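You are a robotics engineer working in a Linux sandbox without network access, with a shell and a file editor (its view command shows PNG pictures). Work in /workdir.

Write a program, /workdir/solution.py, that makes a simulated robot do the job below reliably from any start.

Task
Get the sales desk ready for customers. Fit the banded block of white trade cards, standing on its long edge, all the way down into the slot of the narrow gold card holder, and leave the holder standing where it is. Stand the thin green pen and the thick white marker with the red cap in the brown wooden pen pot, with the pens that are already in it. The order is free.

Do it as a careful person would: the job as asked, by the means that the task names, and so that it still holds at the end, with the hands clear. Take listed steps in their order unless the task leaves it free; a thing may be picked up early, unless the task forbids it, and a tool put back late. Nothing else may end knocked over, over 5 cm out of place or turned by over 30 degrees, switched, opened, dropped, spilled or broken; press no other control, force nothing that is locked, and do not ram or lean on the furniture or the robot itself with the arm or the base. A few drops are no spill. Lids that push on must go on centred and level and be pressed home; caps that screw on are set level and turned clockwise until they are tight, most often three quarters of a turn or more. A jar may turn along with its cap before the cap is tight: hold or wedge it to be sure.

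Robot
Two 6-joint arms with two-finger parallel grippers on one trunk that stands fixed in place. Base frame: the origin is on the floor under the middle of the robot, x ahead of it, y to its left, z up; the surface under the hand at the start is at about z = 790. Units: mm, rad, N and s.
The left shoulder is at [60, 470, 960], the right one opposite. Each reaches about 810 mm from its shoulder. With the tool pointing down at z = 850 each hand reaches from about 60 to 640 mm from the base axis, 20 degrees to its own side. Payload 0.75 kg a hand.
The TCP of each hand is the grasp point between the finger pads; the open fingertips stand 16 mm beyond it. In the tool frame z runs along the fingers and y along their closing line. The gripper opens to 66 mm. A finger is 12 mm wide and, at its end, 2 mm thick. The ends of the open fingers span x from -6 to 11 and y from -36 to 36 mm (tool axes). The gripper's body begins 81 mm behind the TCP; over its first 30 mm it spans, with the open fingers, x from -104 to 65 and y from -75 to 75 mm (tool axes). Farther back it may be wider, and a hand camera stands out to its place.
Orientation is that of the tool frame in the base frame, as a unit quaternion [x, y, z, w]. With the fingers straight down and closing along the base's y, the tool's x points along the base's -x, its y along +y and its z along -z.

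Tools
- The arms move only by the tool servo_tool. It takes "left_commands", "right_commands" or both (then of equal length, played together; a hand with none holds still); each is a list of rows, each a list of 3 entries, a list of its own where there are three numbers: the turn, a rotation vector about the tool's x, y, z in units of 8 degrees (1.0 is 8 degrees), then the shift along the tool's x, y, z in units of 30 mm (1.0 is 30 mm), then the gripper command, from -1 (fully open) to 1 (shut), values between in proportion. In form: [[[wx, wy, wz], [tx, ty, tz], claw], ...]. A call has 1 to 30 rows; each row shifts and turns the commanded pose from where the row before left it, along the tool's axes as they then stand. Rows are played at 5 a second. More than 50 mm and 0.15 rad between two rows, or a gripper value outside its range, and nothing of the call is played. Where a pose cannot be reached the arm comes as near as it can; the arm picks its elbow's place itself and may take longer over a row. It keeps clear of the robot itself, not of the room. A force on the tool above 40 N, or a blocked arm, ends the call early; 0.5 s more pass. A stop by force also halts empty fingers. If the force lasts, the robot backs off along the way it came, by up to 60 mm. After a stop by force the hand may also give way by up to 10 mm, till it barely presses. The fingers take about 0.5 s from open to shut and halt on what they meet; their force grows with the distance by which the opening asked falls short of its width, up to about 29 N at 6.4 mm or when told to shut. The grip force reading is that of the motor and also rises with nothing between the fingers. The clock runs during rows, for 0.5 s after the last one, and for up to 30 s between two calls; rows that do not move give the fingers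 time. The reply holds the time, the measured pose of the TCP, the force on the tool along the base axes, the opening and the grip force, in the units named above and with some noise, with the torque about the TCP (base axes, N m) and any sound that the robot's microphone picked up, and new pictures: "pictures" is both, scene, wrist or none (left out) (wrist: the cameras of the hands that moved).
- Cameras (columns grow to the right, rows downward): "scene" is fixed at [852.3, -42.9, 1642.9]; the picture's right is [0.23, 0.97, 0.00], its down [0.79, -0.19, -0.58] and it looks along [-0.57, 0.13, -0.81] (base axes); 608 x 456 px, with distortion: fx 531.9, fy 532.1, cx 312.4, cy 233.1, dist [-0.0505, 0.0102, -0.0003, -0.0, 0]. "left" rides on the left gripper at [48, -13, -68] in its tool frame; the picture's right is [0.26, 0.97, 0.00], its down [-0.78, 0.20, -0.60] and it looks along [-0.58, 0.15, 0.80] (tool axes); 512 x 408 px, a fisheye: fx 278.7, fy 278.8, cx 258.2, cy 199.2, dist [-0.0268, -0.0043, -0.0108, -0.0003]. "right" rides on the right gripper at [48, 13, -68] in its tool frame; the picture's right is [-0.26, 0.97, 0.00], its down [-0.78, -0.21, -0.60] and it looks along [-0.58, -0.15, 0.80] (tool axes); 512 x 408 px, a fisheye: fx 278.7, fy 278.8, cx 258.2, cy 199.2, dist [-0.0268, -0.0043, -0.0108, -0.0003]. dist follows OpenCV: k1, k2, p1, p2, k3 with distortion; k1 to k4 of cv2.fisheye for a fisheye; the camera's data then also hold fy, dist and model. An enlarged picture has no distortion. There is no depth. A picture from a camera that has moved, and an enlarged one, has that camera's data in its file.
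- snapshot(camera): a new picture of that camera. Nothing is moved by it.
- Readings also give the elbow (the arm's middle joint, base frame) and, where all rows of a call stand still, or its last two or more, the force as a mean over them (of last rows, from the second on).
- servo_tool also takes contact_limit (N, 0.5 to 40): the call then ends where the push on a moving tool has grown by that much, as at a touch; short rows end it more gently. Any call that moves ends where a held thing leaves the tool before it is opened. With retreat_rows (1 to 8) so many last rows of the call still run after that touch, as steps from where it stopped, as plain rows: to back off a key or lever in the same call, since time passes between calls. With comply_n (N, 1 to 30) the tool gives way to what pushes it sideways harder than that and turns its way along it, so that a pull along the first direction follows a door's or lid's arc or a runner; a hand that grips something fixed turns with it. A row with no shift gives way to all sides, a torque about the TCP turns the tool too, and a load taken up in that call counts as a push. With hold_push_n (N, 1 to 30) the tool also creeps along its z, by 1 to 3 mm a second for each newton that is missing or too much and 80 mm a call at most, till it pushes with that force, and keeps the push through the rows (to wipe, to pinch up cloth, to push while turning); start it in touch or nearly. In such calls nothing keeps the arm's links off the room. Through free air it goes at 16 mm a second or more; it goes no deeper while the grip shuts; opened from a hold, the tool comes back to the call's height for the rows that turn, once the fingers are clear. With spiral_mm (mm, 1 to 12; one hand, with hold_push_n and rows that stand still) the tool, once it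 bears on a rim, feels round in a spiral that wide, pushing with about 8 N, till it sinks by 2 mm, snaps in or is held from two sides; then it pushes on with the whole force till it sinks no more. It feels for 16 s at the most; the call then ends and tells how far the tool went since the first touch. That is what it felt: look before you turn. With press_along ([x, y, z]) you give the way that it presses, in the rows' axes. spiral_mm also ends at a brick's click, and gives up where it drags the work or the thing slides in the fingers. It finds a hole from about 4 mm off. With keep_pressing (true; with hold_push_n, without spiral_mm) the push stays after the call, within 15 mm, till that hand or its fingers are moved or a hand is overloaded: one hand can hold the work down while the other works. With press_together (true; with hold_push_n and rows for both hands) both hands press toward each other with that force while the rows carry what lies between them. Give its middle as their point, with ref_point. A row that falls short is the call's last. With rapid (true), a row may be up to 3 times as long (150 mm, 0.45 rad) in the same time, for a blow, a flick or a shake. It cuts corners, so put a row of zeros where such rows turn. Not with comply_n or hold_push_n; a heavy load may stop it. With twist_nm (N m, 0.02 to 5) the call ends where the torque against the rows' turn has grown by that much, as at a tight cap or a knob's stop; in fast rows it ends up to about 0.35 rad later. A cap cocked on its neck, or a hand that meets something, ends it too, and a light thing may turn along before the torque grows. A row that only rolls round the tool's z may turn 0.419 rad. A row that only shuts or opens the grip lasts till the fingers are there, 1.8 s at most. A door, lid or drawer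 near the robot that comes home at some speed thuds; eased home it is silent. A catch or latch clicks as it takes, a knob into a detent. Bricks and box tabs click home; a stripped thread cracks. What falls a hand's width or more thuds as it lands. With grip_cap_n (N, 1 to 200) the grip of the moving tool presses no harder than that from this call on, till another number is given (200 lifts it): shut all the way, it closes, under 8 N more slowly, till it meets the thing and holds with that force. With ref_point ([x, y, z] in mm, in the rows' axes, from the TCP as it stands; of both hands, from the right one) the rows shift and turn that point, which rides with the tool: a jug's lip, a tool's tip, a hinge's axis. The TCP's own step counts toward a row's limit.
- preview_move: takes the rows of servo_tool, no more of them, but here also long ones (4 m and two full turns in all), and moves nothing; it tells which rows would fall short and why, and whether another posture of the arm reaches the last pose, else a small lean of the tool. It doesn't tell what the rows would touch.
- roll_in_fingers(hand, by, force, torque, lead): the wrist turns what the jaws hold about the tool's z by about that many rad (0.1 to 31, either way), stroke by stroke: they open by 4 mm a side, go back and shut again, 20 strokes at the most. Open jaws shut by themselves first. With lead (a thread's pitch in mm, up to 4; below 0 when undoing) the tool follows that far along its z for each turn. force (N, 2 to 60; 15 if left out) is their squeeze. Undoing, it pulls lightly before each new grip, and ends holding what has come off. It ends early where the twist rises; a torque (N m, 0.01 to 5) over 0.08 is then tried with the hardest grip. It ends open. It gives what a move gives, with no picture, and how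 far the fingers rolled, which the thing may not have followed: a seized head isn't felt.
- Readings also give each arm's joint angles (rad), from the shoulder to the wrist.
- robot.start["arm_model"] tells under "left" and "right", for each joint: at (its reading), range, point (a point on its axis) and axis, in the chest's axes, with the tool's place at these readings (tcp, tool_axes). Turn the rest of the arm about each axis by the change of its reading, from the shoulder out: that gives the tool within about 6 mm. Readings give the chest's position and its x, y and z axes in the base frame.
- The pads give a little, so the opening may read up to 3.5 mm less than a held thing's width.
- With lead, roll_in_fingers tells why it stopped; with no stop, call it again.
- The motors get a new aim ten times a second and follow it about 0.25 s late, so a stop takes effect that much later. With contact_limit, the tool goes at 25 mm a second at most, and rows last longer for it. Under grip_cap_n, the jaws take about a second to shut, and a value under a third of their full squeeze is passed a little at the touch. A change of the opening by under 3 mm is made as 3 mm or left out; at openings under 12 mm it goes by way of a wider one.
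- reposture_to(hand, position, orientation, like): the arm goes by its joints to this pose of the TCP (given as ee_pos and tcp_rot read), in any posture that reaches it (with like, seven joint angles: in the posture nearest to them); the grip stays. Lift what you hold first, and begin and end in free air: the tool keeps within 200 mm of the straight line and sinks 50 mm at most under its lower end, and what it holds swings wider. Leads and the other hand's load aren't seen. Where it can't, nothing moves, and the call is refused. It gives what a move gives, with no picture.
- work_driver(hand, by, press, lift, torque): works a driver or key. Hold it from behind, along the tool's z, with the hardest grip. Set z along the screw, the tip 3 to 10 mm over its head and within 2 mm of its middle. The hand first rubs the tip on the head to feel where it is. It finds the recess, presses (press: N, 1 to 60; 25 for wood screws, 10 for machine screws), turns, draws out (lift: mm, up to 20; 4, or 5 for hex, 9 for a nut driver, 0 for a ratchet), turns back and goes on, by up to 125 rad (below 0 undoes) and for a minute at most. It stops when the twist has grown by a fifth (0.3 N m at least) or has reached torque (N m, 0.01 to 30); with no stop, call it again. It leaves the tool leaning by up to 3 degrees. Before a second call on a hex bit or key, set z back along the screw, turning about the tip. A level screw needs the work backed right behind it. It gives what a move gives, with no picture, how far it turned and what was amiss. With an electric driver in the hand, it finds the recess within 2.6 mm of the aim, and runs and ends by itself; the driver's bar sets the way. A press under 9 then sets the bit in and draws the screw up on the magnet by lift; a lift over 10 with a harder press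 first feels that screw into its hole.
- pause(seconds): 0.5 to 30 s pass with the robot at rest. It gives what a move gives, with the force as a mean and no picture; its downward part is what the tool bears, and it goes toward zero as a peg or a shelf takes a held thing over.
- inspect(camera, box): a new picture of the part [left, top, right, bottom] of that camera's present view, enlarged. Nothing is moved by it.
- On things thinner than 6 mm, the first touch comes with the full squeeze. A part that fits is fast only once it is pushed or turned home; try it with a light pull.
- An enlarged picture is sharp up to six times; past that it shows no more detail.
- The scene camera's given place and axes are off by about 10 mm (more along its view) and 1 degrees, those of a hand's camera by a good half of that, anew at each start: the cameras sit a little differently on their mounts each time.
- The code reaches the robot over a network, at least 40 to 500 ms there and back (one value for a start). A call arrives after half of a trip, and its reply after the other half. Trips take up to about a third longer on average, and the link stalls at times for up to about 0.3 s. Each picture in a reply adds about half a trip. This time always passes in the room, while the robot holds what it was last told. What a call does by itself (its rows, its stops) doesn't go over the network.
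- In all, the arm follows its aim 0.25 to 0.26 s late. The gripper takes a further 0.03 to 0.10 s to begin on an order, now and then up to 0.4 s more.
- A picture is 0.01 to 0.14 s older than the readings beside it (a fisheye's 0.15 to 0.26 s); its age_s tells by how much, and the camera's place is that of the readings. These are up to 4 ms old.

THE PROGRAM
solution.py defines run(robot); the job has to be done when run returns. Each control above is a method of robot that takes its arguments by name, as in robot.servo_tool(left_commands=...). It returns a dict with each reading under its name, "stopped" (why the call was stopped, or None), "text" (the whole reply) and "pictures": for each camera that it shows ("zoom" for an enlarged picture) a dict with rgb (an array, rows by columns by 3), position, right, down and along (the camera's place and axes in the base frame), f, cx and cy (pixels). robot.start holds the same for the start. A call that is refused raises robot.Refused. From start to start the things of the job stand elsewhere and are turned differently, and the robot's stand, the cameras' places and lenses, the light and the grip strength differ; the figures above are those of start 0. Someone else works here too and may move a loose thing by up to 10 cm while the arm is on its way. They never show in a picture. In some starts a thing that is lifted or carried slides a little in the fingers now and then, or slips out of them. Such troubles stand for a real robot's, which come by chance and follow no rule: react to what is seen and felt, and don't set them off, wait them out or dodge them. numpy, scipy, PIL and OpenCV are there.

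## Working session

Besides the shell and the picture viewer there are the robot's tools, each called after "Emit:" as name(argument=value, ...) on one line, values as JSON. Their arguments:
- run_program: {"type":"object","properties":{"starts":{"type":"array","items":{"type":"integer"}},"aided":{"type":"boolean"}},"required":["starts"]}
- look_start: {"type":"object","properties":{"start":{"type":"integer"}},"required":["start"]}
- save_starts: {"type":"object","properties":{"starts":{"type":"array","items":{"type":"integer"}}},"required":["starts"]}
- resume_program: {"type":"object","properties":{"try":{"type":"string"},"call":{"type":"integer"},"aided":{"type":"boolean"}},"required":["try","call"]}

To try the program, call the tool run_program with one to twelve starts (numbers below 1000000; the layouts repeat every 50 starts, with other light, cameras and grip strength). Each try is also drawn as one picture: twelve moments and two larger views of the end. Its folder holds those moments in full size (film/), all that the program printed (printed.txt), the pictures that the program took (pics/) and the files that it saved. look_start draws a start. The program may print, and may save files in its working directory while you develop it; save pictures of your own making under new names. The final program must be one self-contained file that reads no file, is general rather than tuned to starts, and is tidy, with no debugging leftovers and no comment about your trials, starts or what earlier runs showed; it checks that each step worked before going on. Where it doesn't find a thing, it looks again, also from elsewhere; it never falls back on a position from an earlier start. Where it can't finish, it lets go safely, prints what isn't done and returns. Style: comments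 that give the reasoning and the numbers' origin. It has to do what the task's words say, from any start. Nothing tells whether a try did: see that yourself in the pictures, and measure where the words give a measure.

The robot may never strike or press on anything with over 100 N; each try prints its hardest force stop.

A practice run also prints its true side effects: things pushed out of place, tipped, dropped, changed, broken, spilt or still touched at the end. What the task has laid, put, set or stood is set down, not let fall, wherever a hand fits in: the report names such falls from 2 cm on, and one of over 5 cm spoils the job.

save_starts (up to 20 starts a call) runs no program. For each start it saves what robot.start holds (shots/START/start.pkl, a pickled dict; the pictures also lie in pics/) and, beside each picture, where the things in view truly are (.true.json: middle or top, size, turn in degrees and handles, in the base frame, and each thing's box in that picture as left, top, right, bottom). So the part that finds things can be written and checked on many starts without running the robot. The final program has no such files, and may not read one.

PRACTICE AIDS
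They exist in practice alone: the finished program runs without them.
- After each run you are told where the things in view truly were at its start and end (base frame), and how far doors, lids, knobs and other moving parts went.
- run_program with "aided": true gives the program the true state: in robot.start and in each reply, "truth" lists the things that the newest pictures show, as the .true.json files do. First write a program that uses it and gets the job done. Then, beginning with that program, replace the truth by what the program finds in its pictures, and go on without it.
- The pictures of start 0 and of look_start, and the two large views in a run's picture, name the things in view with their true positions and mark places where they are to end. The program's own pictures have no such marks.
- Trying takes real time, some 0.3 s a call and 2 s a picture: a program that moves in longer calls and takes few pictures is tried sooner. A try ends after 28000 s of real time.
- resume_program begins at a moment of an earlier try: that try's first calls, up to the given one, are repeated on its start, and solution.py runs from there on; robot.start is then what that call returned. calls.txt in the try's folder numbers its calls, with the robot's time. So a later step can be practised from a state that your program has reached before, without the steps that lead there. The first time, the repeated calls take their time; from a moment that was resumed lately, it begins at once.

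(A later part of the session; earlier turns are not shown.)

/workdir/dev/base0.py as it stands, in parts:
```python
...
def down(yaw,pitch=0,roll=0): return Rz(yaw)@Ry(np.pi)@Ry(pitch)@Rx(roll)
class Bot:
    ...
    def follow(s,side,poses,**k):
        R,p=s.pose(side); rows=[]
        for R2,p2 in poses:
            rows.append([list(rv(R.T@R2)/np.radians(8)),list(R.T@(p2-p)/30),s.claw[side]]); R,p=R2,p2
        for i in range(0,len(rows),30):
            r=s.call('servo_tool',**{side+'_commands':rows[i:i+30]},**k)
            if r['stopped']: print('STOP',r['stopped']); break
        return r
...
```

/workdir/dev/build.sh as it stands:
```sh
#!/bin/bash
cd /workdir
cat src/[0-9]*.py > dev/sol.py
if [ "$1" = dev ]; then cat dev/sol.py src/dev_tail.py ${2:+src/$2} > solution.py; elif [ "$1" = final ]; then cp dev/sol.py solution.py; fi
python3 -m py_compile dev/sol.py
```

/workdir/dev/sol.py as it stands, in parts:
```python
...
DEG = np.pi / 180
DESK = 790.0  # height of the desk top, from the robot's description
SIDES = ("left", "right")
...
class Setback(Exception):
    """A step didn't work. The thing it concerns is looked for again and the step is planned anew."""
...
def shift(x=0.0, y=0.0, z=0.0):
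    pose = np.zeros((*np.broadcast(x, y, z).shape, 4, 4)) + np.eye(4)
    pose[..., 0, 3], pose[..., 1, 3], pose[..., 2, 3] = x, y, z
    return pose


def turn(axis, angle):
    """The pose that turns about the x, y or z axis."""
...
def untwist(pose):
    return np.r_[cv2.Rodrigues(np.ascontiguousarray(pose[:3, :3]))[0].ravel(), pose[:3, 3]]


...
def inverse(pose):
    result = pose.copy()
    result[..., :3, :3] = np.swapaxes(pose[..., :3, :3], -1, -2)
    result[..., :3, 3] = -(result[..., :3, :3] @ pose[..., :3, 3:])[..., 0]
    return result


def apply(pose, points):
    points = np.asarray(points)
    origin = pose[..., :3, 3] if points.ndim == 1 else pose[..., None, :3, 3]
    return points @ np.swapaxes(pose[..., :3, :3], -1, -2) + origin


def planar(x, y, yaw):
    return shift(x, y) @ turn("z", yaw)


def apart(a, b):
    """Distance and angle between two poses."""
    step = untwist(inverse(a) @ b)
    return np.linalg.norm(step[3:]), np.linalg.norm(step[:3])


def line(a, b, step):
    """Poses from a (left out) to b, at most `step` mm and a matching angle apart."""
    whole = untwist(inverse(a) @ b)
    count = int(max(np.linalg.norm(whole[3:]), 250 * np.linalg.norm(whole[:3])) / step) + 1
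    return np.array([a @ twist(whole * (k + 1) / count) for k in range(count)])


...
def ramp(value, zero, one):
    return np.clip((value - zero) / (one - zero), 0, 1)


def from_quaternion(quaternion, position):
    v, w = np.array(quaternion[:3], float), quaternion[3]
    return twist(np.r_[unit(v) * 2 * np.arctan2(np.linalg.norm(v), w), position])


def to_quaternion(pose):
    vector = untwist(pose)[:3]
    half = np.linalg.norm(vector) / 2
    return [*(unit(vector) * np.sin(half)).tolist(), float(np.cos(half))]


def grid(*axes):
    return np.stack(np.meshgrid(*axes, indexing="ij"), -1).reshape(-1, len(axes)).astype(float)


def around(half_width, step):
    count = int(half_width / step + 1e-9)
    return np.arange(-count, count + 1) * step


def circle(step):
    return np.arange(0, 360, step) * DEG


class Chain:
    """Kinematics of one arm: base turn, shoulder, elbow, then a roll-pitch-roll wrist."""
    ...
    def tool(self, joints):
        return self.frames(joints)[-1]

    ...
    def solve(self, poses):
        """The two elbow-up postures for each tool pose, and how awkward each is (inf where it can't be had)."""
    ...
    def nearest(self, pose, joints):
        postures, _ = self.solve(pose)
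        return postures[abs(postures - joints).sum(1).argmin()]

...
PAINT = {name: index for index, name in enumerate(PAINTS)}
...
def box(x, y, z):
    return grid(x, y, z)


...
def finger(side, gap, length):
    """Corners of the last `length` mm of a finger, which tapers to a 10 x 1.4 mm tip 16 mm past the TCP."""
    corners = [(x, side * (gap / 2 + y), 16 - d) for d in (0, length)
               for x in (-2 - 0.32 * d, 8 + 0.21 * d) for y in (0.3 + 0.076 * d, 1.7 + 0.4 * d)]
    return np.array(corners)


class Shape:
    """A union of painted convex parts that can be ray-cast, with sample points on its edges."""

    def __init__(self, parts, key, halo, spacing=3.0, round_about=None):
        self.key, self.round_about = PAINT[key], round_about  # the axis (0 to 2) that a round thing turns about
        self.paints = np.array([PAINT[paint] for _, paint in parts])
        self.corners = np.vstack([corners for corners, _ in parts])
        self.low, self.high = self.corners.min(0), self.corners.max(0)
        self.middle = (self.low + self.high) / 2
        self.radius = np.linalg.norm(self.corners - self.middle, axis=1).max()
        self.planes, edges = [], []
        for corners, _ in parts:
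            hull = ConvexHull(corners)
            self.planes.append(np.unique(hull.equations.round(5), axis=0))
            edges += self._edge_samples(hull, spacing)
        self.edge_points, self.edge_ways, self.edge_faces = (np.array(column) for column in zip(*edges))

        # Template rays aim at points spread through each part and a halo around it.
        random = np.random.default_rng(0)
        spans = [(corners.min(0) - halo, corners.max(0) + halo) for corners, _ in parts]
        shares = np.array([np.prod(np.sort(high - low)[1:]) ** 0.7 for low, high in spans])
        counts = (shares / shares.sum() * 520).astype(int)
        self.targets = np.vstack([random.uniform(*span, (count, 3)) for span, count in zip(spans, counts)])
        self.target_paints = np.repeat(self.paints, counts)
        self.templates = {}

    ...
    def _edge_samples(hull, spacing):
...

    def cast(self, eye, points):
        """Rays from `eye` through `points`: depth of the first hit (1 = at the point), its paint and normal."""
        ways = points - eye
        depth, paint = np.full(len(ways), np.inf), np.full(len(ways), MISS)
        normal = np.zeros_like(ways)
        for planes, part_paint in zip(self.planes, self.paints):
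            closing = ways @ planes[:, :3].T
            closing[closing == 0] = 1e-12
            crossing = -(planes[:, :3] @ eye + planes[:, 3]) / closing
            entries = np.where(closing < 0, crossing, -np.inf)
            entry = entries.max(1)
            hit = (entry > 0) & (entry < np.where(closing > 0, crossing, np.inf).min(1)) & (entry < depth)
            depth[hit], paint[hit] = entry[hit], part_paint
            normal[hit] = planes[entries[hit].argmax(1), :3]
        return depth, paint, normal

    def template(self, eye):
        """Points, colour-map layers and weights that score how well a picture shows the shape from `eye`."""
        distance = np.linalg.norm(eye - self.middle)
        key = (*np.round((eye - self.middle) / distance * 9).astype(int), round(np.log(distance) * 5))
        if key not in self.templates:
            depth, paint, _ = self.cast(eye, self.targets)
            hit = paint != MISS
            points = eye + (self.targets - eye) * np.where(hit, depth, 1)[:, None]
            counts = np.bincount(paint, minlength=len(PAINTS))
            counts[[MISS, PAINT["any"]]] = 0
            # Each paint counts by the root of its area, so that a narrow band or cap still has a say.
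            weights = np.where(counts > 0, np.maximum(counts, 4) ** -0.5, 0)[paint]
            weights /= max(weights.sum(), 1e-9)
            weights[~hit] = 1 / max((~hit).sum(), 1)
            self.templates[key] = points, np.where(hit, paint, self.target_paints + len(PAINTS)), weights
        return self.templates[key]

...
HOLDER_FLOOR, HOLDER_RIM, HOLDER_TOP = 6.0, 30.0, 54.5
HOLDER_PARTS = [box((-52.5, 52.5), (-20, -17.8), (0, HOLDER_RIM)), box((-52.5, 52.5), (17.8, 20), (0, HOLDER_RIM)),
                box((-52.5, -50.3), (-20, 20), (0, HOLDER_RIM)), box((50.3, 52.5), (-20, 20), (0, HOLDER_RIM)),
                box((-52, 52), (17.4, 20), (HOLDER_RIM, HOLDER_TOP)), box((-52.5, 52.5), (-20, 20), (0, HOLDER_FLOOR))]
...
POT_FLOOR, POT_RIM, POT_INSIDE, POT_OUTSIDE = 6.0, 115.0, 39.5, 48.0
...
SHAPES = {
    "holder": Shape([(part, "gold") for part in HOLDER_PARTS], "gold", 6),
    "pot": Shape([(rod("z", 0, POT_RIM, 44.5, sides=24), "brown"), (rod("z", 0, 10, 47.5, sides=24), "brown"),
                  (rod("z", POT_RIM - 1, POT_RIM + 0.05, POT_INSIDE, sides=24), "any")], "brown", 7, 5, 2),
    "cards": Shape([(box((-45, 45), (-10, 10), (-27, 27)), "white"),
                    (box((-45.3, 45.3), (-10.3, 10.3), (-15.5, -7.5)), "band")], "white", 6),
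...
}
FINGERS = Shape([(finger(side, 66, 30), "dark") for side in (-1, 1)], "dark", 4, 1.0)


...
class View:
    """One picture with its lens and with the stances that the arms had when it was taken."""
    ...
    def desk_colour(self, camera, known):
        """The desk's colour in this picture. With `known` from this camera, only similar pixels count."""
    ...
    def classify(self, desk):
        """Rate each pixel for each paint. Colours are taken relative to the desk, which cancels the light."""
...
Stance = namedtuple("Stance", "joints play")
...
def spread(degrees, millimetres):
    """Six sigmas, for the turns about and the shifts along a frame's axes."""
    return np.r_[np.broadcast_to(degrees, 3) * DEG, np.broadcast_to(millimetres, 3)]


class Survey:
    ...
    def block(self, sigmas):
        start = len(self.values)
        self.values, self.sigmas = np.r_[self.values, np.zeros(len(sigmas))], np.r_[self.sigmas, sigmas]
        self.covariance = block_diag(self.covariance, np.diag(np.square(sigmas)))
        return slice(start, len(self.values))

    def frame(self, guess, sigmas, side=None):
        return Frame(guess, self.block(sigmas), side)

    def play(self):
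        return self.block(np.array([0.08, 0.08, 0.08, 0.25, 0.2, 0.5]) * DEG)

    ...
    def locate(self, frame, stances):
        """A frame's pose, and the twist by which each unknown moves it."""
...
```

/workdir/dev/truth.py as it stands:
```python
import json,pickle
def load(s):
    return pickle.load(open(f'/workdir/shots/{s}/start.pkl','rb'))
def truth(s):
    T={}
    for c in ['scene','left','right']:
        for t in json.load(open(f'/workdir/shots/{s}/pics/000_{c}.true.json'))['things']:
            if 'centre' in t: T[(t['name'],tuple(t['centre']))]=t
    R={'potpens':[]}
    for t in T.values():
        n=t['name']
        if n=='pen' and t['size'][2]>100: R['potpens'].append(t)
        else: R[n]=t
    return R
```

```bash
cd /workdir; python3 - <<'EOF'
p='/workdir/src/20_shapes.py'; s=open(p).read()
a=s.index("class Shape:"); b=s.index("        # Template rays aim")
cast=s[s.index("    def cast(self"):s.index("    def template(self")]
s=s.replace(cast,'')
s=s[:a]+'''class Solid:
    """A union of painted convex parts that can be ray-cast."""

    def __init__(self, parts):
        self.parts, self.paints = parts, np.array([PAINT[paint] for _, paint in parts])
        self.hulls = [ConvexHull(corners) for corners, _ in parts]
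        self.planes = [np.unique(hull.equations.round(5), axis=0) for hull in self.hulls]

'''+cast+'''
class Shape(Solid):
    """A solid that can be looked for: it has colour templates and sample points on its edges."""

    def __init__(self, parts, key, halo, spacing=3.0, round_about=None):
        super().__init__(parts)
        self.key, self.round_about = PAINT[key], round_about  # the axis (0 to 2) that a round thing turns about
        self.corners = np.vstack([corners for corners, _ in parts])
        self.low, self.high = self.corners.min(0), self.corners.max(0)
        self.middle = (self.low + self.high) / 2
        self.radius = np.linalg.norm(self.corners - self.middle, axis=1).max()
        edges = [edge for hull in self.hulls for edge in self._edge_samples(hull, spacing)]
        self.edge_points, self.edge_ways, self.edge_faces = (np.array(column) for column in zip(*edges))

'''+s[b:]
s=s.replace('''FINGERS = Shape([(finger(side, 66, 30), "dark") for side in (-1, 1)], "dark", 4, 1.0)
''','''FINGERS = Shape([(finger(side, 66, 40), "dark") for side in (-1, 1)], "dark", 4, 1.0)
''')
open(p,'w').write(s)
EOF
cat > src/50_rig.py <<'EOF'
# ---------------------------------------------------------------------------------------------------
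# Arms and cameras
# ---------------------------------------------------------------------------------------------------

OPEN = 66.0
# How far each joint's command has to lead before it moves against its friction. The shoulder has most.
FRICTION = np.array([0.12, 0.8, 0.2, 0.15, 0.12, 0.12]) * DEG


def hand_solid(gap):
    """What a hand hides from a camera: the fingers, made a little stouter, and the body."""
    fingers = [(finger(side, max(gap - 2, 0), 62) * [1.1, 1.03, 1] + [0, 0, 1], "dark") for side in (-1, 1)]
    return Solid(fingers + [(box((-104, 40), (-30, 30), (-200, -81)), "dark"),
                            (box((-25, 25), (-75, 75), (-125, -81)), "dark")])


def hand_balls(gap):
    """Balls (x, y, z, radius) that cover a hand. Those of the body stand 5 mm or more outside it."""
    balls = []
    for depth, side in itertools.product((1, 4, 8, 13, 20, 28, 38, 50, 65), (-1, 1)):
        inner, outer = 0.3 + 0.076 * depth, 1.7 + 0.4 * depth
        radius = (outer - inner) / 2
        balls += [(x, side * (gap / 2 + inner + radius), 16 - depth, radius)
                  for x in np.linspace(-2 - 0.32 * depth + radius, 8 + 0.21 * depth - radius, 3)]
    balls += [(x, y, -98, 22) for x, y in grid(np.linspace(-87, 48, 5), np.linspace(-58, 58, 5))]
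    return np.array(balls + [(50, 0, -82, 30), (-20, 0, -150, 70), (0, 0, -205, 55)])


def resample(chain, postures):
    """Postures along a path through `postures`, one for each row, which slow down toward every corner."""
    path = []
    for a, b in zip(postures, postures[1:]):
        shares = np.linspace(0, 1, 61)
        tools = chain.tool(a + shares[:, None] * (b - a))
        turns = np.linalg.norm(np.diff(tools[:, :3, :3], axis=0), axis=(1, 2)) / np.sqrt(2)
        lengths = np.maximum(np.linalg.norm(np.diff(tools[:, :3, 3], axis=0), axis=1), 270 * turns)
        lengths = np.r_[0, np.cumsum(np.maximum(lengths, 2.5 * abs(b - a).max()) + 1e-6)]
        # Steps grow from 8 to 30 mm (or 0.11 rad), well inside what a row may do.
        rate = 1 / np.minimum(30, 8 + 0.5 * np.minimum(lengths, lengths[-1] - lengths))
        rows = np.r_[0, np.cumsum(np.diff(lengths) * (rate[1:] + rate[:-1]) / 2)]
        count = int(rows[-1]) + 1
        path += [a + share * (b - a) for share in np.interp(np.arange(1, count + 1) * rows[-1] / count, rows, shares)]
    return np.array(path)


class Arm:
    """Moves one hand by its true pose, as the survey knows it."""

    def __init__(self, rig, side):
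        self.rig, self.side, self.chain = rig, side, rig.survey.chains[side]
        self.play = rig.survey.play()
        self.aim = self.reading()  # the commanded pose, which the rows move on from
        self.way = np.zeros(6)  # in which direction each joint last moved
        self.claw = -1.0

    def reading(self):
        return from_quaternion(self.rig.reply[f"{self.side}_tcp_rot"], self.rig.reply[f"{self.side}_ee_pos"])

    def joints(self):
        return np.array(self.rig.reply[f"{self.side}_joint angles"])[Chain.REAL]

    def gap(self):
        return self.rig.reply[f"{self.side}_finger_gap"]

    def error(self):
        return self.rig.survey.error(self.side, self.joints(), self.play)

    def posture(self):
        return self.joints() + self.error()

    def pose(self):
        return self.chain.tool(self.posture())

    def command(self, poses):
        """Lead the commanded pose through `poses`."""
        for first in range(0, len(poses), 30):
            rows = []
            for pose in poses[first:first + 30]:
                step = untwist(inverse(self.aim) @ pose)
                rows.append([(step[:3] / (8 * DEG)).tolist(), (step[3:] / 30).tolist(), self.claw])
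                self.aim = pose
            stopped = self.rig.call("servo_tool", **{f"{self.side}_commands": rows})["stopped"]
            if stopped:
                self.aim, self.way = self.reading(), np.zeros(6)
                raise Setback(f"the {self.side} arm was stopped: {stopped}")

    def grip(self, gap):
        self.claw = float(np.clip(1 - 2 * gap / OPEN, -1, 1))
        self.command([self.aim] * 3)

    def travel(self, postures):
        """Go through free air along true postures."""
        goals = [q - self.rig.survey.error(self.side, q) for q in postures]
        path = resample(self.chain, [self.chain.nearest(self.aim, self.joints()), *goals])
        self.play = self.rig.survey.play()
        self.command([*line(self.aim, self.chain.tool(path[0]), 30), *self.chain.tool(path[1:])])
        self.way = np.sign(path[-1] - path[-2]) if len(path) > 1 else np.zeros(6)
        if abs(self.joints() - goals[-1]).max() > 0.5:
            # Passing a straight wrist, the arm may have chosen the flipped posture.
            self.rig.call("reposture_to", hand=self.side, position=self.aim[:3, 3].tolist(),
                          orientation=to_quaternion(self.aim), like=np.insert(goals[-1], 2, 0).tolist())
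            self.way = np.zeros(6)
        if apart(self.aim, self.reading())[0] > 25:
            self.aim = self.reading()  # more than sag and friction: the command isn't where it was thought

    def slide(self, target, step=6.0):
        """Move straight to a true pose, from wherever the hand has come to rest."""
        start = last = self.posture()
        command, first_way, path = self.chain.nearest(self.aim, self.joints()), self.way, []
        for pose in line(self.pose(), target, step):
            posture = self.chain.nearest(pose, last)
            self.way = np.where(abs(posture - last) > 0.05 * DEG, np.sign(posture - last), self.way)
            path.append(command + posture - start + FRICTION * (self.way - first_way))
            last = posture
        poses = [self.aim, *self.chain.tool(np.array(path))]
        self.command([pose for a, b in zip(poses, poses[1:]) for pose in line(a, b, 30)])

    def settle(self, target, tolerance=1.2, tries=6):
        """Correct until the hand is at the target; an angle counts by what it does 70 mm away."""
        for attempt in range(tries + 1):
            distance, angle = apart(self.pose(), target)
            if max(distance, 70 * angle) < tolerance or attempt == tries or (attempt > 1 and distance > 12):
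                return distance
            self.slide(target)

    def lower(self, target):
        """Go down to a target in stages, back on the line after each, and ease into the last 3 mm."""
        for stage in line(self.pose(), shift(z=3) @ target, 30):
            self.slide(stage)
            if self.settle(shift(z=min(self.pose()[2, 3] - stage[2, 3], 3)) @ stage, 2.0, 3) > 7:
                raise Setback(f"the {self.side} hand is held up on its way down")
        return self.settle(target, 1.0, 4)


class Rig:
    """The two arms, the three cameras and the survey that ties them together."""

    def __init__(self, robot):
        self.robot, self.reply, self.at_rest = robot, robot.start, True
        self.survey = Survey({side: Chain(side, robot.start) for side in SIDES})
        self.arms = {side: Arm(self, side) for side in SIDES}
        self.cameras, self.desk_colours, self.first_views = {}, {}, {}
        for source in ("scene", *SIDES):
            picture = robot.start["pictures"][source]
            pose = shift(*picture["position"])
            left, _, right = np.linalg.svd(np.transpose([picture[axis] for axis in ("right", "down", "along")]))
            pose[:3, :3] = left @ right
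            if source == "scene":
                self.cameras[source] = self.survey.frame(pose, spread(1.2, (12, 12, 20)))
            else:
                mount = inverse(self.arms[source].reading()) @ pose
                self.cameras[source] = self.survey.frame(mount, spread(0.7, 6), source)
            self.first_views[source] = self.develop(source, picture)

    def call(self, name, **arguments):
        try:
            reply = getattr(self.robot, name)(**arguments)
        except self.robot.Refused as refusal:
            raise Setback(f"{name} was refused: {refusal}") from refusal
        if "left_ee_pos" in reply:
            self.reply = reply
        if name in ("servo_tool", "reposture_to"):
            self.at_rest = False
        return reply

    def rest(self):
        """The arms creep on for half a second after a move, and a fisheye picture is up to 0.26 s old."""
        if not self.at_rest:
            self.call("pause", seconds=0.7)
            self.at_rest = True

    def stances(self):
        return {side: Stance(arm.joints(), arm.play) for side, arm in self.arms.items()}

    def pose(self, frame, stances=None):
        return self.survey.locate(frame, stances or self.stances())[0]

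    def develop(self, source, picture):
        view = View(source, picture, self.stances())
        colour = view.desk_colour(self.pose(self.cameras[source]), self.desk_colours.get(source))
        self.desk_colours.setdefault(source, colour)
        view.classify(colour)
        return view

    def snapshot(self, source):
        self.rest()
        return self.develop(source, self.call("snapshot", camera=source)["pictures"][source])

    def zoom(self, source, points):
        """An enlarged picture of the part of a camera's view that holds `points` (in the camera's frame)."""
        self.rest()
        whole = self.first_views[source]
        pixels = whole.pixels(points)
        low, high = np.maximum(pixels.min(0), 0), np.minimum(pixels.max(0), whole.size - 1)
        if (high - low).max() > 260:
            return self.snapshot(source)
        half = max((high - low).max() / 2, 40)  # six times is as far as enlarging helps
        middle = np.clip((low + high) / 2, half, whole.size - 1 - half)
        corners = [int(value) for value in (*(middle - half), *(middle + half))]
        return self.develop(source, self.call("inspect", camera=source, box=corners)["pictures"]["zoom"])


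EOF
cat > src/60_planner.py <<'EOF'
# ---------------------------------------------------------------------------------------------------
# Clearances, routes, grasps and places
# ---------------------------------------------------------------------------------------------------

FAR = 40.0  # clearances aren't worked out beyond this

# A box with rounded edges. With `ring`, its x is the distance from a circle of that radius: a tube.
Obstacle = namedtuple("Obstacle", "pose half rounding ring")
# Poses to choose from, each with a cost. Grasps are poses of the tool in the thing's frame.
Options = namedtuple("Options", "poses costs")
# The tool's pose at the touch, the height from which it comes down, and the posture up there.
Move = namedtuple("Move", "cost side tool height posture")


def block_obstacle(pose, corners):
    low, high = corners.min(0), corners.max(0)
    return Obstacle(pose @ shift(*(low + high) / 2), (high - low) / 2, 0, 0)


def rod_obstacle(a, b, radius):
    return Obstacle(along((a + b) / 2, b - a), np.array([np.linalg.norm(b - a) / 2, 0, 0]), radius, 0)


def along(point, direction):
    """The pose at a point whose x axis has that direction."""
    x, y, z = direction
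    return planar(*point[:2], np.arctan2(y, x)) @ shift(z=point[2]) @ turn("y", -np.arctan2(z, np.hypot(x, y)))


def clearance(poses, balls, obstacles, floor=DESK):
    """For each pose, the least distance of the balls that it carries from the obstacles and the floor."""
    result = np.empty(len(poses))
    for first in range(0, len(poses), 2000):
        points = apply(poses[first:first + 2000].astype(np.float32), balls[:, :3].astype(np.float32))
        gaps = np.minimum(points[..., 2] - balls[:, 3] - floor, FAR)
        x, y, z = np.moveaxis(points, -1, 0).copy()
        for pose, half, rounding, ring in obstacles:
            size = abs(pose[:3, :3]) @ (half + [ring, ring, 0]) + rounding + FAR + balls[:, 3:]
            near = (abs(x - pose[0, 3]) < size[:, 0]) & (abs(y - pose[1, 3]) < size[:, 1])
            near = np.nonzero(near & (z < pose[2, 3] + size[:, 2]))
            local = apply(inverse(pose), points[near])
            if ring:
                local[:, 0], local[:, 1] = np.hypot(local[:, 0], local[:, 1]) - ring, 0
            outside = abs(local) - half
            distance = np.linalg.norm(np.maximum(outside, 0), axis=1) + np.minimum(outside.max(1), 0)
            gaps[near] = np.minimum(gaps[near], distance - rounding - balls[near[1], 3])
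        result[first:first + 2000] = gaps.min(1)
    return result


def tightness(gaps):
    """The cost of a clearance. Things are placed to about 2 mm, so 9 mm are plenty and 1 mm is the least."""
    return np.where(gaps > 1, 16 * ramp(gaps, 9, 0) ** 2, np.inf)


def carried(pose, balls):
    return np.c_[apply(pose, balls[:, :3]), balls[:, 3]]


def find_route(arm, goal, balls, obstacles):
    """The shortest of some joint paths to a posture that is clear: straight, or raised and drawn in."""
    start, chain = arm.posture(), arm.chain
    # Leaning the shoulder back lifts the hand; bending the elbow with it draws the hand in.
    lifts = [np.array([0, -back, bend * back, 0, 0, 0])
             for back, bend in itertools.product((0.1, 0.2, 0.35, 0.55, 0.8), (0, 0.5, 1))]
    routes = [[start, goal]] + [[start, (start + goal) / 2 + lift, goal] for lift in lifts]
    routes += [[start, start + a, goal + b, goal] for a, b in itertools.product([np.zeros(6), *lifts], repeat=2)]
    weights = np.array([1, 1, 0.7, 0.3, 0.3, 0.2])
    best, best_excess = None, -np.inf
    for route in sorted(routes, key=lambda r: np.linalg.norm(np.diff(r, axis=0) * weights, axis=1).sum()):
        if (np.array(route[1:]) < chain.low + 0.02).any() or (np.array(route[1:]) > chain.high - 0.02).any():
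            continue
        tools = chain.tool(np.vstack([np.linspace(a, b, 4 + int(abs(b - a).max() / 0.03))
                                      for a, b in zip(route, route[1:])]))
        gaps = clearance(tools, balls, obstacles)
        gone = np.r_[0, np.cumsum(np.linalg.norm(np.diff(tools[:, :3, 3], axis=0), axis=1))]
        # At speed the hand is up to 20 mm off its path. Near its ends the path is as tight as they are.
        needed = np.minimum(25, np.minimum(gaps[0] + 0.15 * gone, gaps[-1] + 0.15 * (gone[-1] - gone)) - 2)
        excess = (gaps - needed).min()
        if excess > best_excess:
            best, best_excess = route, excess
        if excess >= 0:
            break
    if best_excess < -10:
        raise Setback(f"no clear way for the {arm.side} arm")
    return best[1:]


def rate(chain, tools, height, balls, obstacles, backing=False):
    """Cost of coming straight down by `height` to each tool pose, and the posture at the top."""
    (_, low), (postures, high) = chain.solve(tools), chain.solve(shift(z=height) @ tools)
    both = np.maximum(low, high)
    costs, postures = both.min(1), postures[np.arange(len(tools)), both.argmin(1)]
    checks = [(shift(z=z), np.eye(4)) for z in np.linspace(0, height, 2 + int(height / 40))]
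    checks += [(np.eye(4), shift(z=-z)) for z in (20, 45) if backing]
    worst = np.zeros(len(tools))
    for before, after in checks:
        open_ = np.isfinite(costs + worst)
        # The fingertips are meant to reach the desk, so for this purpose it lies 9 mm lower.
        gaps = clearance(before @ tools[open_] @ after, balls, obstacles, DESK - 9)
        worst[open_] = np.maximum(worst[open_], tightness(gaps))
    return costs + worst, postures


def pinch(point, tilt, flip, depth):
    """The tool pose, closing along y, whose fingertips reach `depth` past a point; tilt 0 is from above.

    The middle of the fingertips lies 3 mm along the tool's x.
    """
    return shift(*point) @ turn("y", tilt) @ turn("z", flip) @ turn("x", np.pi) @ shift(-3, 0, depth - 16)


class Kind:
    """How one sort of thing lies, is gripped and is put in its place."""

    name = home = None
    rests = ()  # its poses on a level surface, the usual one first
    yaws = circle(15)
    height = 45.0  # from how high it is lowered into its place
    balls = None

    def grasps(self, rest):
        """Options for a thing that lies in `rest`, with the width that each grips."""
        raise NotImplementedError

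    def places(self):
        """Options for its pose in the frame of the thing that it goes into."""
        raise NotImplementedError


class Cards(Kind):
    name, home = "cards", "holder"
    rests = (shift(z=27),)
    height = HOLDER_TOP + 10
    balls = np.c_[np.vstack([grid((-45, 45), (-10, 10), np.linspace(-27, 27, 10)),
                             grid(np.linspace(-30, 30, 5), (-10, 10), (-27, 0, 27))]), np.zeros(70)]

    def grasps(self, rest):
        # The fingers reach 15 mm down the faces, which keeps them 15 mm above the holder's low walls.
        # A tilted hand grips toward the end on its own side, so that its body clears the block.
        poses, costs = [], []
        for tilt, flip in itertools.product(around(50, 10) * DEG, (0, np.pi)):
            poses.append(pinch((20 * np.sin(tilt), 0, 17), tilt, flip, 5))
            costs.append(2 * (tilt / (45 * DEG)) ** 2)
        return Options(np.array(poses), np.array(costs)), 20.0

    def places(self):
        # Out at the end of an arm's reach, the block has to go in leaning; let go, it rights itself.
        lean, side, drop, flip = grid(around(20, 4) * DEG, around(10, 1), (0, 7, 14), (0, np.pi)).T
        lowest = 27 * np.cos(lean) + 10 * abs(np.sin(lean))
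        poses = shift(0, side, HOLDER_FLOOR + lowest + drop) @ turn("x", lean) @ turn("z", flip)
        return Options(poses, abs(lean) / (3 * DEG) + 0.4 * drop)


class Pen(Kind):
    """A round thing with its length along x. `ends` are (x, cost) of the grips that let it hang down."""

    home = "pot"
    height = 162.0  # this lifts the foot 15 mm over the tops of the pens in the pot

    def __init__(self, name, radius, ends):
        self.name, self.radius, self.ends, self.rests = name, radius, ends, (shift(z=radius),)
        self.length = 2 * SHAPES[name].high[0]
        spots = np.linspace(-1, 1, 17) * (self.length / 2 - radius)
        self.balls = np.c_[spots, np.zeros((17, 2)), np.full(17, radius)]

    def grasps(self, rest):
        poses, costs = [], []
        for (x, cost), tilt, flip in itertools.product([*self.ends, (0, 0)], around(45, 15) * DEG, (0, np.pi)):
            # The lower corner of the 10 mm wide fingertips stops half a millimetre over the desk.
            depth = (self.radius - 0.5 - 5 * abs(np.sin(tilt))) / np.cos(tilt)
            poses.append(pinch((x, 0, 0), tilt, flip, depth))
            costs.append(cost + 1.5 * (tilt / (45 * DEG)) ** 2 + 3 * ramp(depth, 4, 1))
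        return Options(np.array(poses), np.array(costs)), 2 * self.radius

    def places(self):
        # Upright or leaning a little outward, as it will stand once it is let go.
        poses, costs = [], []
        for azimuth, out, lean, drop, end in itertools.product(
                circle(10), POT_INSIDE - self.radius - np.array([4.5, 7, 10, 15]), (0, 2 * DEG), (3, 10), (-1, 1)):
            poses.append(turn("z", azimuth) @ shift(out, 0, POT_FLOOR + drop) @ turn("y", lean)
                         @ shift(z=self.length / 2) @ turn("y", end * np.pi / 2))
            costs.append(0.2 * drop - lean / (3 * DEG))
        return Options(np.array(poses), np.array(costs))


KINDS = (Cards(), Pen("marker", 8.7, ((-57, 0), (55, 0.5))), Pen("pen", 5.0, ((-51, 0), (47, 3))))
PICK_HEIGHT = 45.0
PICK_ROOM, RELEASE_ROOM = 24.0, 7.0  # by how much the fingers open wider than the thing
RELAY_COST = 7.0


class Planner:
    """Finds the cheapest way to bring one thing home, with stops on the desk to change the grasp."""

    def __init__(self, kind, chains, obstacles, home, free_spots):
        self.kind, self.chains, self.obstacles, self.free_spots = kind, chains, obstacles, free_spots
        poses, costs = kind.places()
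        poses = home @ poses
        for z in np.linspace(0, kind.height, 4):
            costs = costs + tightness(clearance(shift(z=z) @ poses, kind.balls, obstacles, 0)) * (1 if z == 0 else 0.1)
        if isinstance(kind, Pen):
            # Keep the best few places, spread round the pot; at each the hand may face any way.
            sector = np.round(np.arctan2(*(poses[:, :2, 3] - home[:2, 3]).T) / (20 * DEG)) + 100 * (poses[:, 2, 0] > 0)
            keep = [k for s in np.unique(sector) for k in sorted(np.flatnonzero(sector == s), key=costs.__getitem__)[:2]]
            poses = (poses[keep][:, None] @ turn("x", circle(10))).reshape(-1, 4, 4)
            costs = np.repeat(costs[keep], len(circle(10)))
        self.places = Options(poses[np.isfinite(costs)], costs[np.isfinite(costs)])

    def best(self, side, options, grasps, height, gap, backing):
        """For each grasp, the best move to one of the thing's poses in `options`."""
        tools = options.poses[None] @ grasps[:, None]
        costs, postures = rate(self.chains[side], tools.reshape(-1, 4, 4), height, hand_balls(gap), self.obstacles,
                               backing)
        costs = costs.reshape(len(grasps), -1) + options.costs
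        postures = postures.reshape(len(grasps), -1, 6)
        return [Move(costs[g, k], side, tools[g, k], height, postures[g, k]) for g, k in enumerate(costs.argmin(1))]

    def homings(self, side, grasps, width):
        if not len(self.places.costs):
            raise Setback(f"there is no room in the {self.kind.home}")
        return self.best(side, self.places, grasps, self.kind.height, width + RELEASE_ROOM, True)

    def stations(self):
        """Poses on the bare desk, each with the cost of bringing the thing home from there."""
        kind, rest = self.kind, self.kind.rests[0]
        spots, costs = self.free_spots()
        poses = (shift(*spots.T, DESK)[:, None] @ turn("z", kind.yaws) @ rest).reshape(-1, 4, 4)
        room = clearance(poses, kind.balls, self.obstacles, 0)
        costs = np.repeat(costs, len(kind.yaws)) + 3 * ramp(room, FAR, 20) + RELAY_COST
        poses, costs = poses[room > 20], costs[room > 20]
        grasps, width = kind.grasps(rest)
        onward = np.full(len(poses), np.inf)
        for side in SIDES:
            homing = grasps.costs + [move.cost for move in self.homings(side, grasps.poses, width)]
            for g in np.argsort(homing)[:8]:
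                if np.isfinite(homing[g]):
                    picking, _ = rate(self.chains[side], poses @ grasps.poses[g], PICK_HEIGHT,
                                      hand_balls(width + PICK_ROOM), self.obstacles)
                    onward = np.minimum(onward, picking + homing[g])
        keep = np.argsort(costs + onward)[:min(600, np.isfinite(onward).sum())]
        return Options(poses[keep], (costs + onward)[keep])

    def onward(self, side, grasps, width, stations):
        """For each grasp, the best move of the hand that holds the thing so, and whether that is the last."""
        moves = [(move, True) for move in self.homings(side, grasps, width)]
        if stations is not None and len(stations.costs):
            stops = self.best(side, stations, grasps, PICK_HEIGHT, width + PICK_ROOM, False)
            moves = [min(direct, (stop, False), key=lambda each: each[0].cost) for direct, stop in zip(moves, stops)]
        return moves

    def pick(self, pose, rest, sides=SIDES):
        """The best pick of the thing at `pose`, the width that it grips, and the move that is to follow."""
        grasps, width = self.kind.grasps(rest)
        # A hand that leans sideways reaches farther. The thing turns to match the fingers as they shut.
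        leans = around(20, 5) * DEG
        leaning = Options(pose @ turn("x", leans) , abs(leans) / (2.5 * DEG))
        picks = {side: self.best(side, leaning, grasps.poses, PICK_HEIGHT, width + PICK_ROOM, False) for side in sides}
        choices = []
        for relay in (False, True):
            stations = self.stations() if relay else None
            for side in sides:
                usable = [g for g, move in enumerate(picks[side]) if np.isfinite(move.cost)]
                if usable:
                    for g, (move, _) in zip(usable, self.onward(side, grasps.poses[usable], width, stations)):
                        choices.append((picks[side][g].cost + grasps.costs[g] + move.cost, picks[side][g], move, g))
            choices.sort(key=lambda choice: choice[0])
            if choices and choices[0][0] < RELAY_COST + 6:
                break
        if not choices or not np.isfinite(choices[0][0]):
            raise Setback(f"no hand can bring the {self.kind.name} to the {self.kind.home}")
        return choices[0]


EOF
cat > dev/t11.py <<'EOF'
import sys,time;sys.path.insert(0,'/workdir/dev')
from sol import *
from truth import *
np.set_printoptions(precision=0,suppress=True,linewidth=200)
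st=load(0);chains={s:Chain(s,st) for s in SIDES}
NAMES={'holder':'card holder','pot':'pen pot','cards':'banded trade cards','pen':'pen','marker':'marker pen'}
def layout(s):
    T=truth(s);P={}
    for n,m in NAMES.items():
        if m not in T: return None
        P[n]=shift(z=DESK+{'cards':27,'pen':5,'marker':8.7}.get(n,0))@planar(*T[m]['centre'][:2],T[m]['yaw']*DEG*(n!='pot'))
    return P
def obstacles(P,skip):
    O=[block_obstacle(P['holder'],c) for c in HOLDER_PARTS[:5]]+[Obstacle(P['pot']@shift(z=57.5),np.array([3,0,57.5]),0,42.5)]
    for a in (23,113,203,293):
        for d in(-3,3):
            M=P['pot']@turn('z',(a+d)*DEG);O.append(rod_obstacle(apply(M,[12,0,11]),apply(M,[39,0,150]),5.5))
    for n in('cards','pen','marker'):
        if n not in skip: O.append(block_obstacle(P[n],SHAPES[n].corners))
    M=P['pot']@shift(117,-450);O+=[block_obstacle(M,c) for c,_ in SHAPES['monitor'].parts]
    O.append(block_obstacle(P['pot'],box((40,400),(60,500),(0,400))))
    return O
def desc(m):
    R=m.tool[:3,:3];return f"{m.side[0]} {m.cost:.1f} tilt{np.degrees(np.arccos(-R[2,2])):.0f} hd{np.degrees(np.arctan2(R[1,2],R[0,2])):.0f} xz{R[2,0]:.1f} q{np.degrees(m.posture[3:])}"
for s in range(int(sys.argv[1]),int(sys.argv[2])):
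    P=layout(s)
    if P is None: print(s,'incomplete');continue
    def spots():
        S=grid(np.arange(P['pot'][0,3]-293+90,600,30),np.arange(-300,200,30));return S,np.zeros(len(S))
    done=[];extra=[]
    for kind in KINDS:
        t0=time.time();done.append(kind.name)
        pl=Planner(kind,chains,obstacles(P,done)+extra,P[kind.home],spots)
        try:
            c,a,b,g=pl.pick(P[kind.name],kind.rests[0]);G=kind.grasps(None)[0].poses[g];X=b.tool@inverse(G);rel=inverse(P[kind.home])@X
            direct=b.height!=PICK_HEIGHT
            o=f"{c:.1f} | {desc(a)} | {'HOME' if direct else 'relay'} {desc(b)}"
            if not direct:
                c,a,b,g=pl.pick(X,kind.rests[0]);G=kind.grasps(None)[0].poses[g];o+=f" at {X[:2,3]} || {desc(a)} | {desc(b)}";X=b.tool@inverse(G);rel=inverse(P[kind.home])@X
            o+=f" az{np.degrees(np.arctan2(rel[1,3],rel[0,3])):.0f} r{np.hypot(*rel[:2,3]):.0f} z{rel[2,3]:.0f}"
            if kind.name=='marker': extra=[block_obstacle(X,SHAPES['marker'].corners)]
        except Setback as e: o=str(e)
        print(s,kind.name,o if len(sys.argv)>3 else o[:5]+('R' if 'relay' in o else ' '),f'{time.time()-t0:.0f}s',end='\n' if len(sys.argv)>3 or kind.name=='pen' else '   ',flush=True)
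EOF
export OMP_NUM_THREADS=1; dev/build.sh; timeout 500 python3 dev/t11.py 0 4 v
```

```text
0 cards 10.2 | l 0.1 tilt30 hd-46 xz-0.5 q[-10.  47.  20.] | HOME l 9.3 tilt32 hd-20 xz-0.5 q[-30.  39.  79.] az-90 r4 z34 1s
0 marker 20.0 | r 0.0 tilt0 hd-112 xz0.0 q[  -0.   55. -111.] | relay r 20.0 tilt0 hd-90 xz0.0 q[  -0.   72. -123.] at [410. -30.] || l 0.5 tilt45 hd-0 xz0.7 q[-52.  60. -79.] | l 11.0 tilt45 hd-20 xz-0.7 q[-5. 47.  8.] az-110 r26 z76 4s
0 pen 12.7 | l 6.0 tilt18 hd41 xz-0.3 q[-18.  80.  49.] | HOME l 5.8 tilt107 hd-30 xz-1.0 q[-14. -60.  11.] az160 r27 z87 1s
1 cards 14.3 | l 1.4 tilt50 hd-97 xz0.8 q[ 47.  49. 111.] | HOME l 10.4 tilt50 hd-20 xz0.8 q[101. -28. 109.] az-90 r4 z48 1s
1 marker 20.5 | r 0.0 tilt0 hd104 xz0.0 q[ 0. 78.  9.] | relay r 20.4 tilt0 hd-90 xz0.0 q[  -0.   77. -122.] at [410.   0.] || l 0.0 tilt0 hd-90 xz0.0 q[   0.   77. -122.] | l 13.4 tilt90 hd-20 xz-1.0 q[ -1. -30.   1.] az-110 r26 z84 4s
1 pen 7.0 | l 0.3 tilt15 hd-101 xz-0.3 q[ 14.  74. -71.] | HOME l 5.8 tilt107 hd-30 xz-1.0 q[-22. -63.  17.] az160 r27 z87 1s
2 cards 11.4 | r 0.2 tilt40 hd132 xz-0.6 q[  36.   91. -119.] | HOME r 9.6 tilt41 hd14 xz-0.6 q[-29.  52.  35.] az-90 r4 z41 0s
2 marker 19.1 | r 0.0 tilt0 hd109 xz0.0 q[  0.  63. -12.] | relay r 19.1 tilt0 hd60 xz0.0 q[ 0. 74. 79.] at [460. -90.] || l 0.6 tilt45 hd-30 xz0.7 q[ -51.   31. -107.] | l 10.1 tilt45 hd-20 xz-0.7 q[-3. 53.  4.] az-110 r26 z76 1s
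2 pen 10.9 | l 0.8 tilt15 hd21 xz0.3 q[ -14.   76. -112.] | HOME l 6.2 tilt77 hd-30 xz-1.0 q[-63. -16.  59.] az160 r27 z80 1s
3 cards 13.4 | r 0.4 tilt50 hd116 xz-0.8 q[  56.   67. -106.] | HOME r 10.6 tilt50 hd49 xz-0.8 q[ 4. 31.  0.] az-90 r4 z48 1s
3 marker 20.1 | r 0.0 tilt0 hd59 xz0.0 q[ 0. 73. 62.] | relay r 20.1 tilt0 hd-120 xz0.0 q[  -0.   70. -107.] at [ 440. -120.] || l 0.5 tilt45 hd-30 xz0.7 q[ -49.   35. -109.] | l 11.0 tilt45 hd-20 xz-0.7 q[-5. 47.  8.] az-110 r26 z76 3s
3 pen 4.6 | l 0.0 tilt0 hd-91 xz0.0 q[   0.   60. -137.] | HOME l 4.6 tilt92 hd-30 xz-1.0 q[-22. -38.  17.] az160 r27 z80 1s
```

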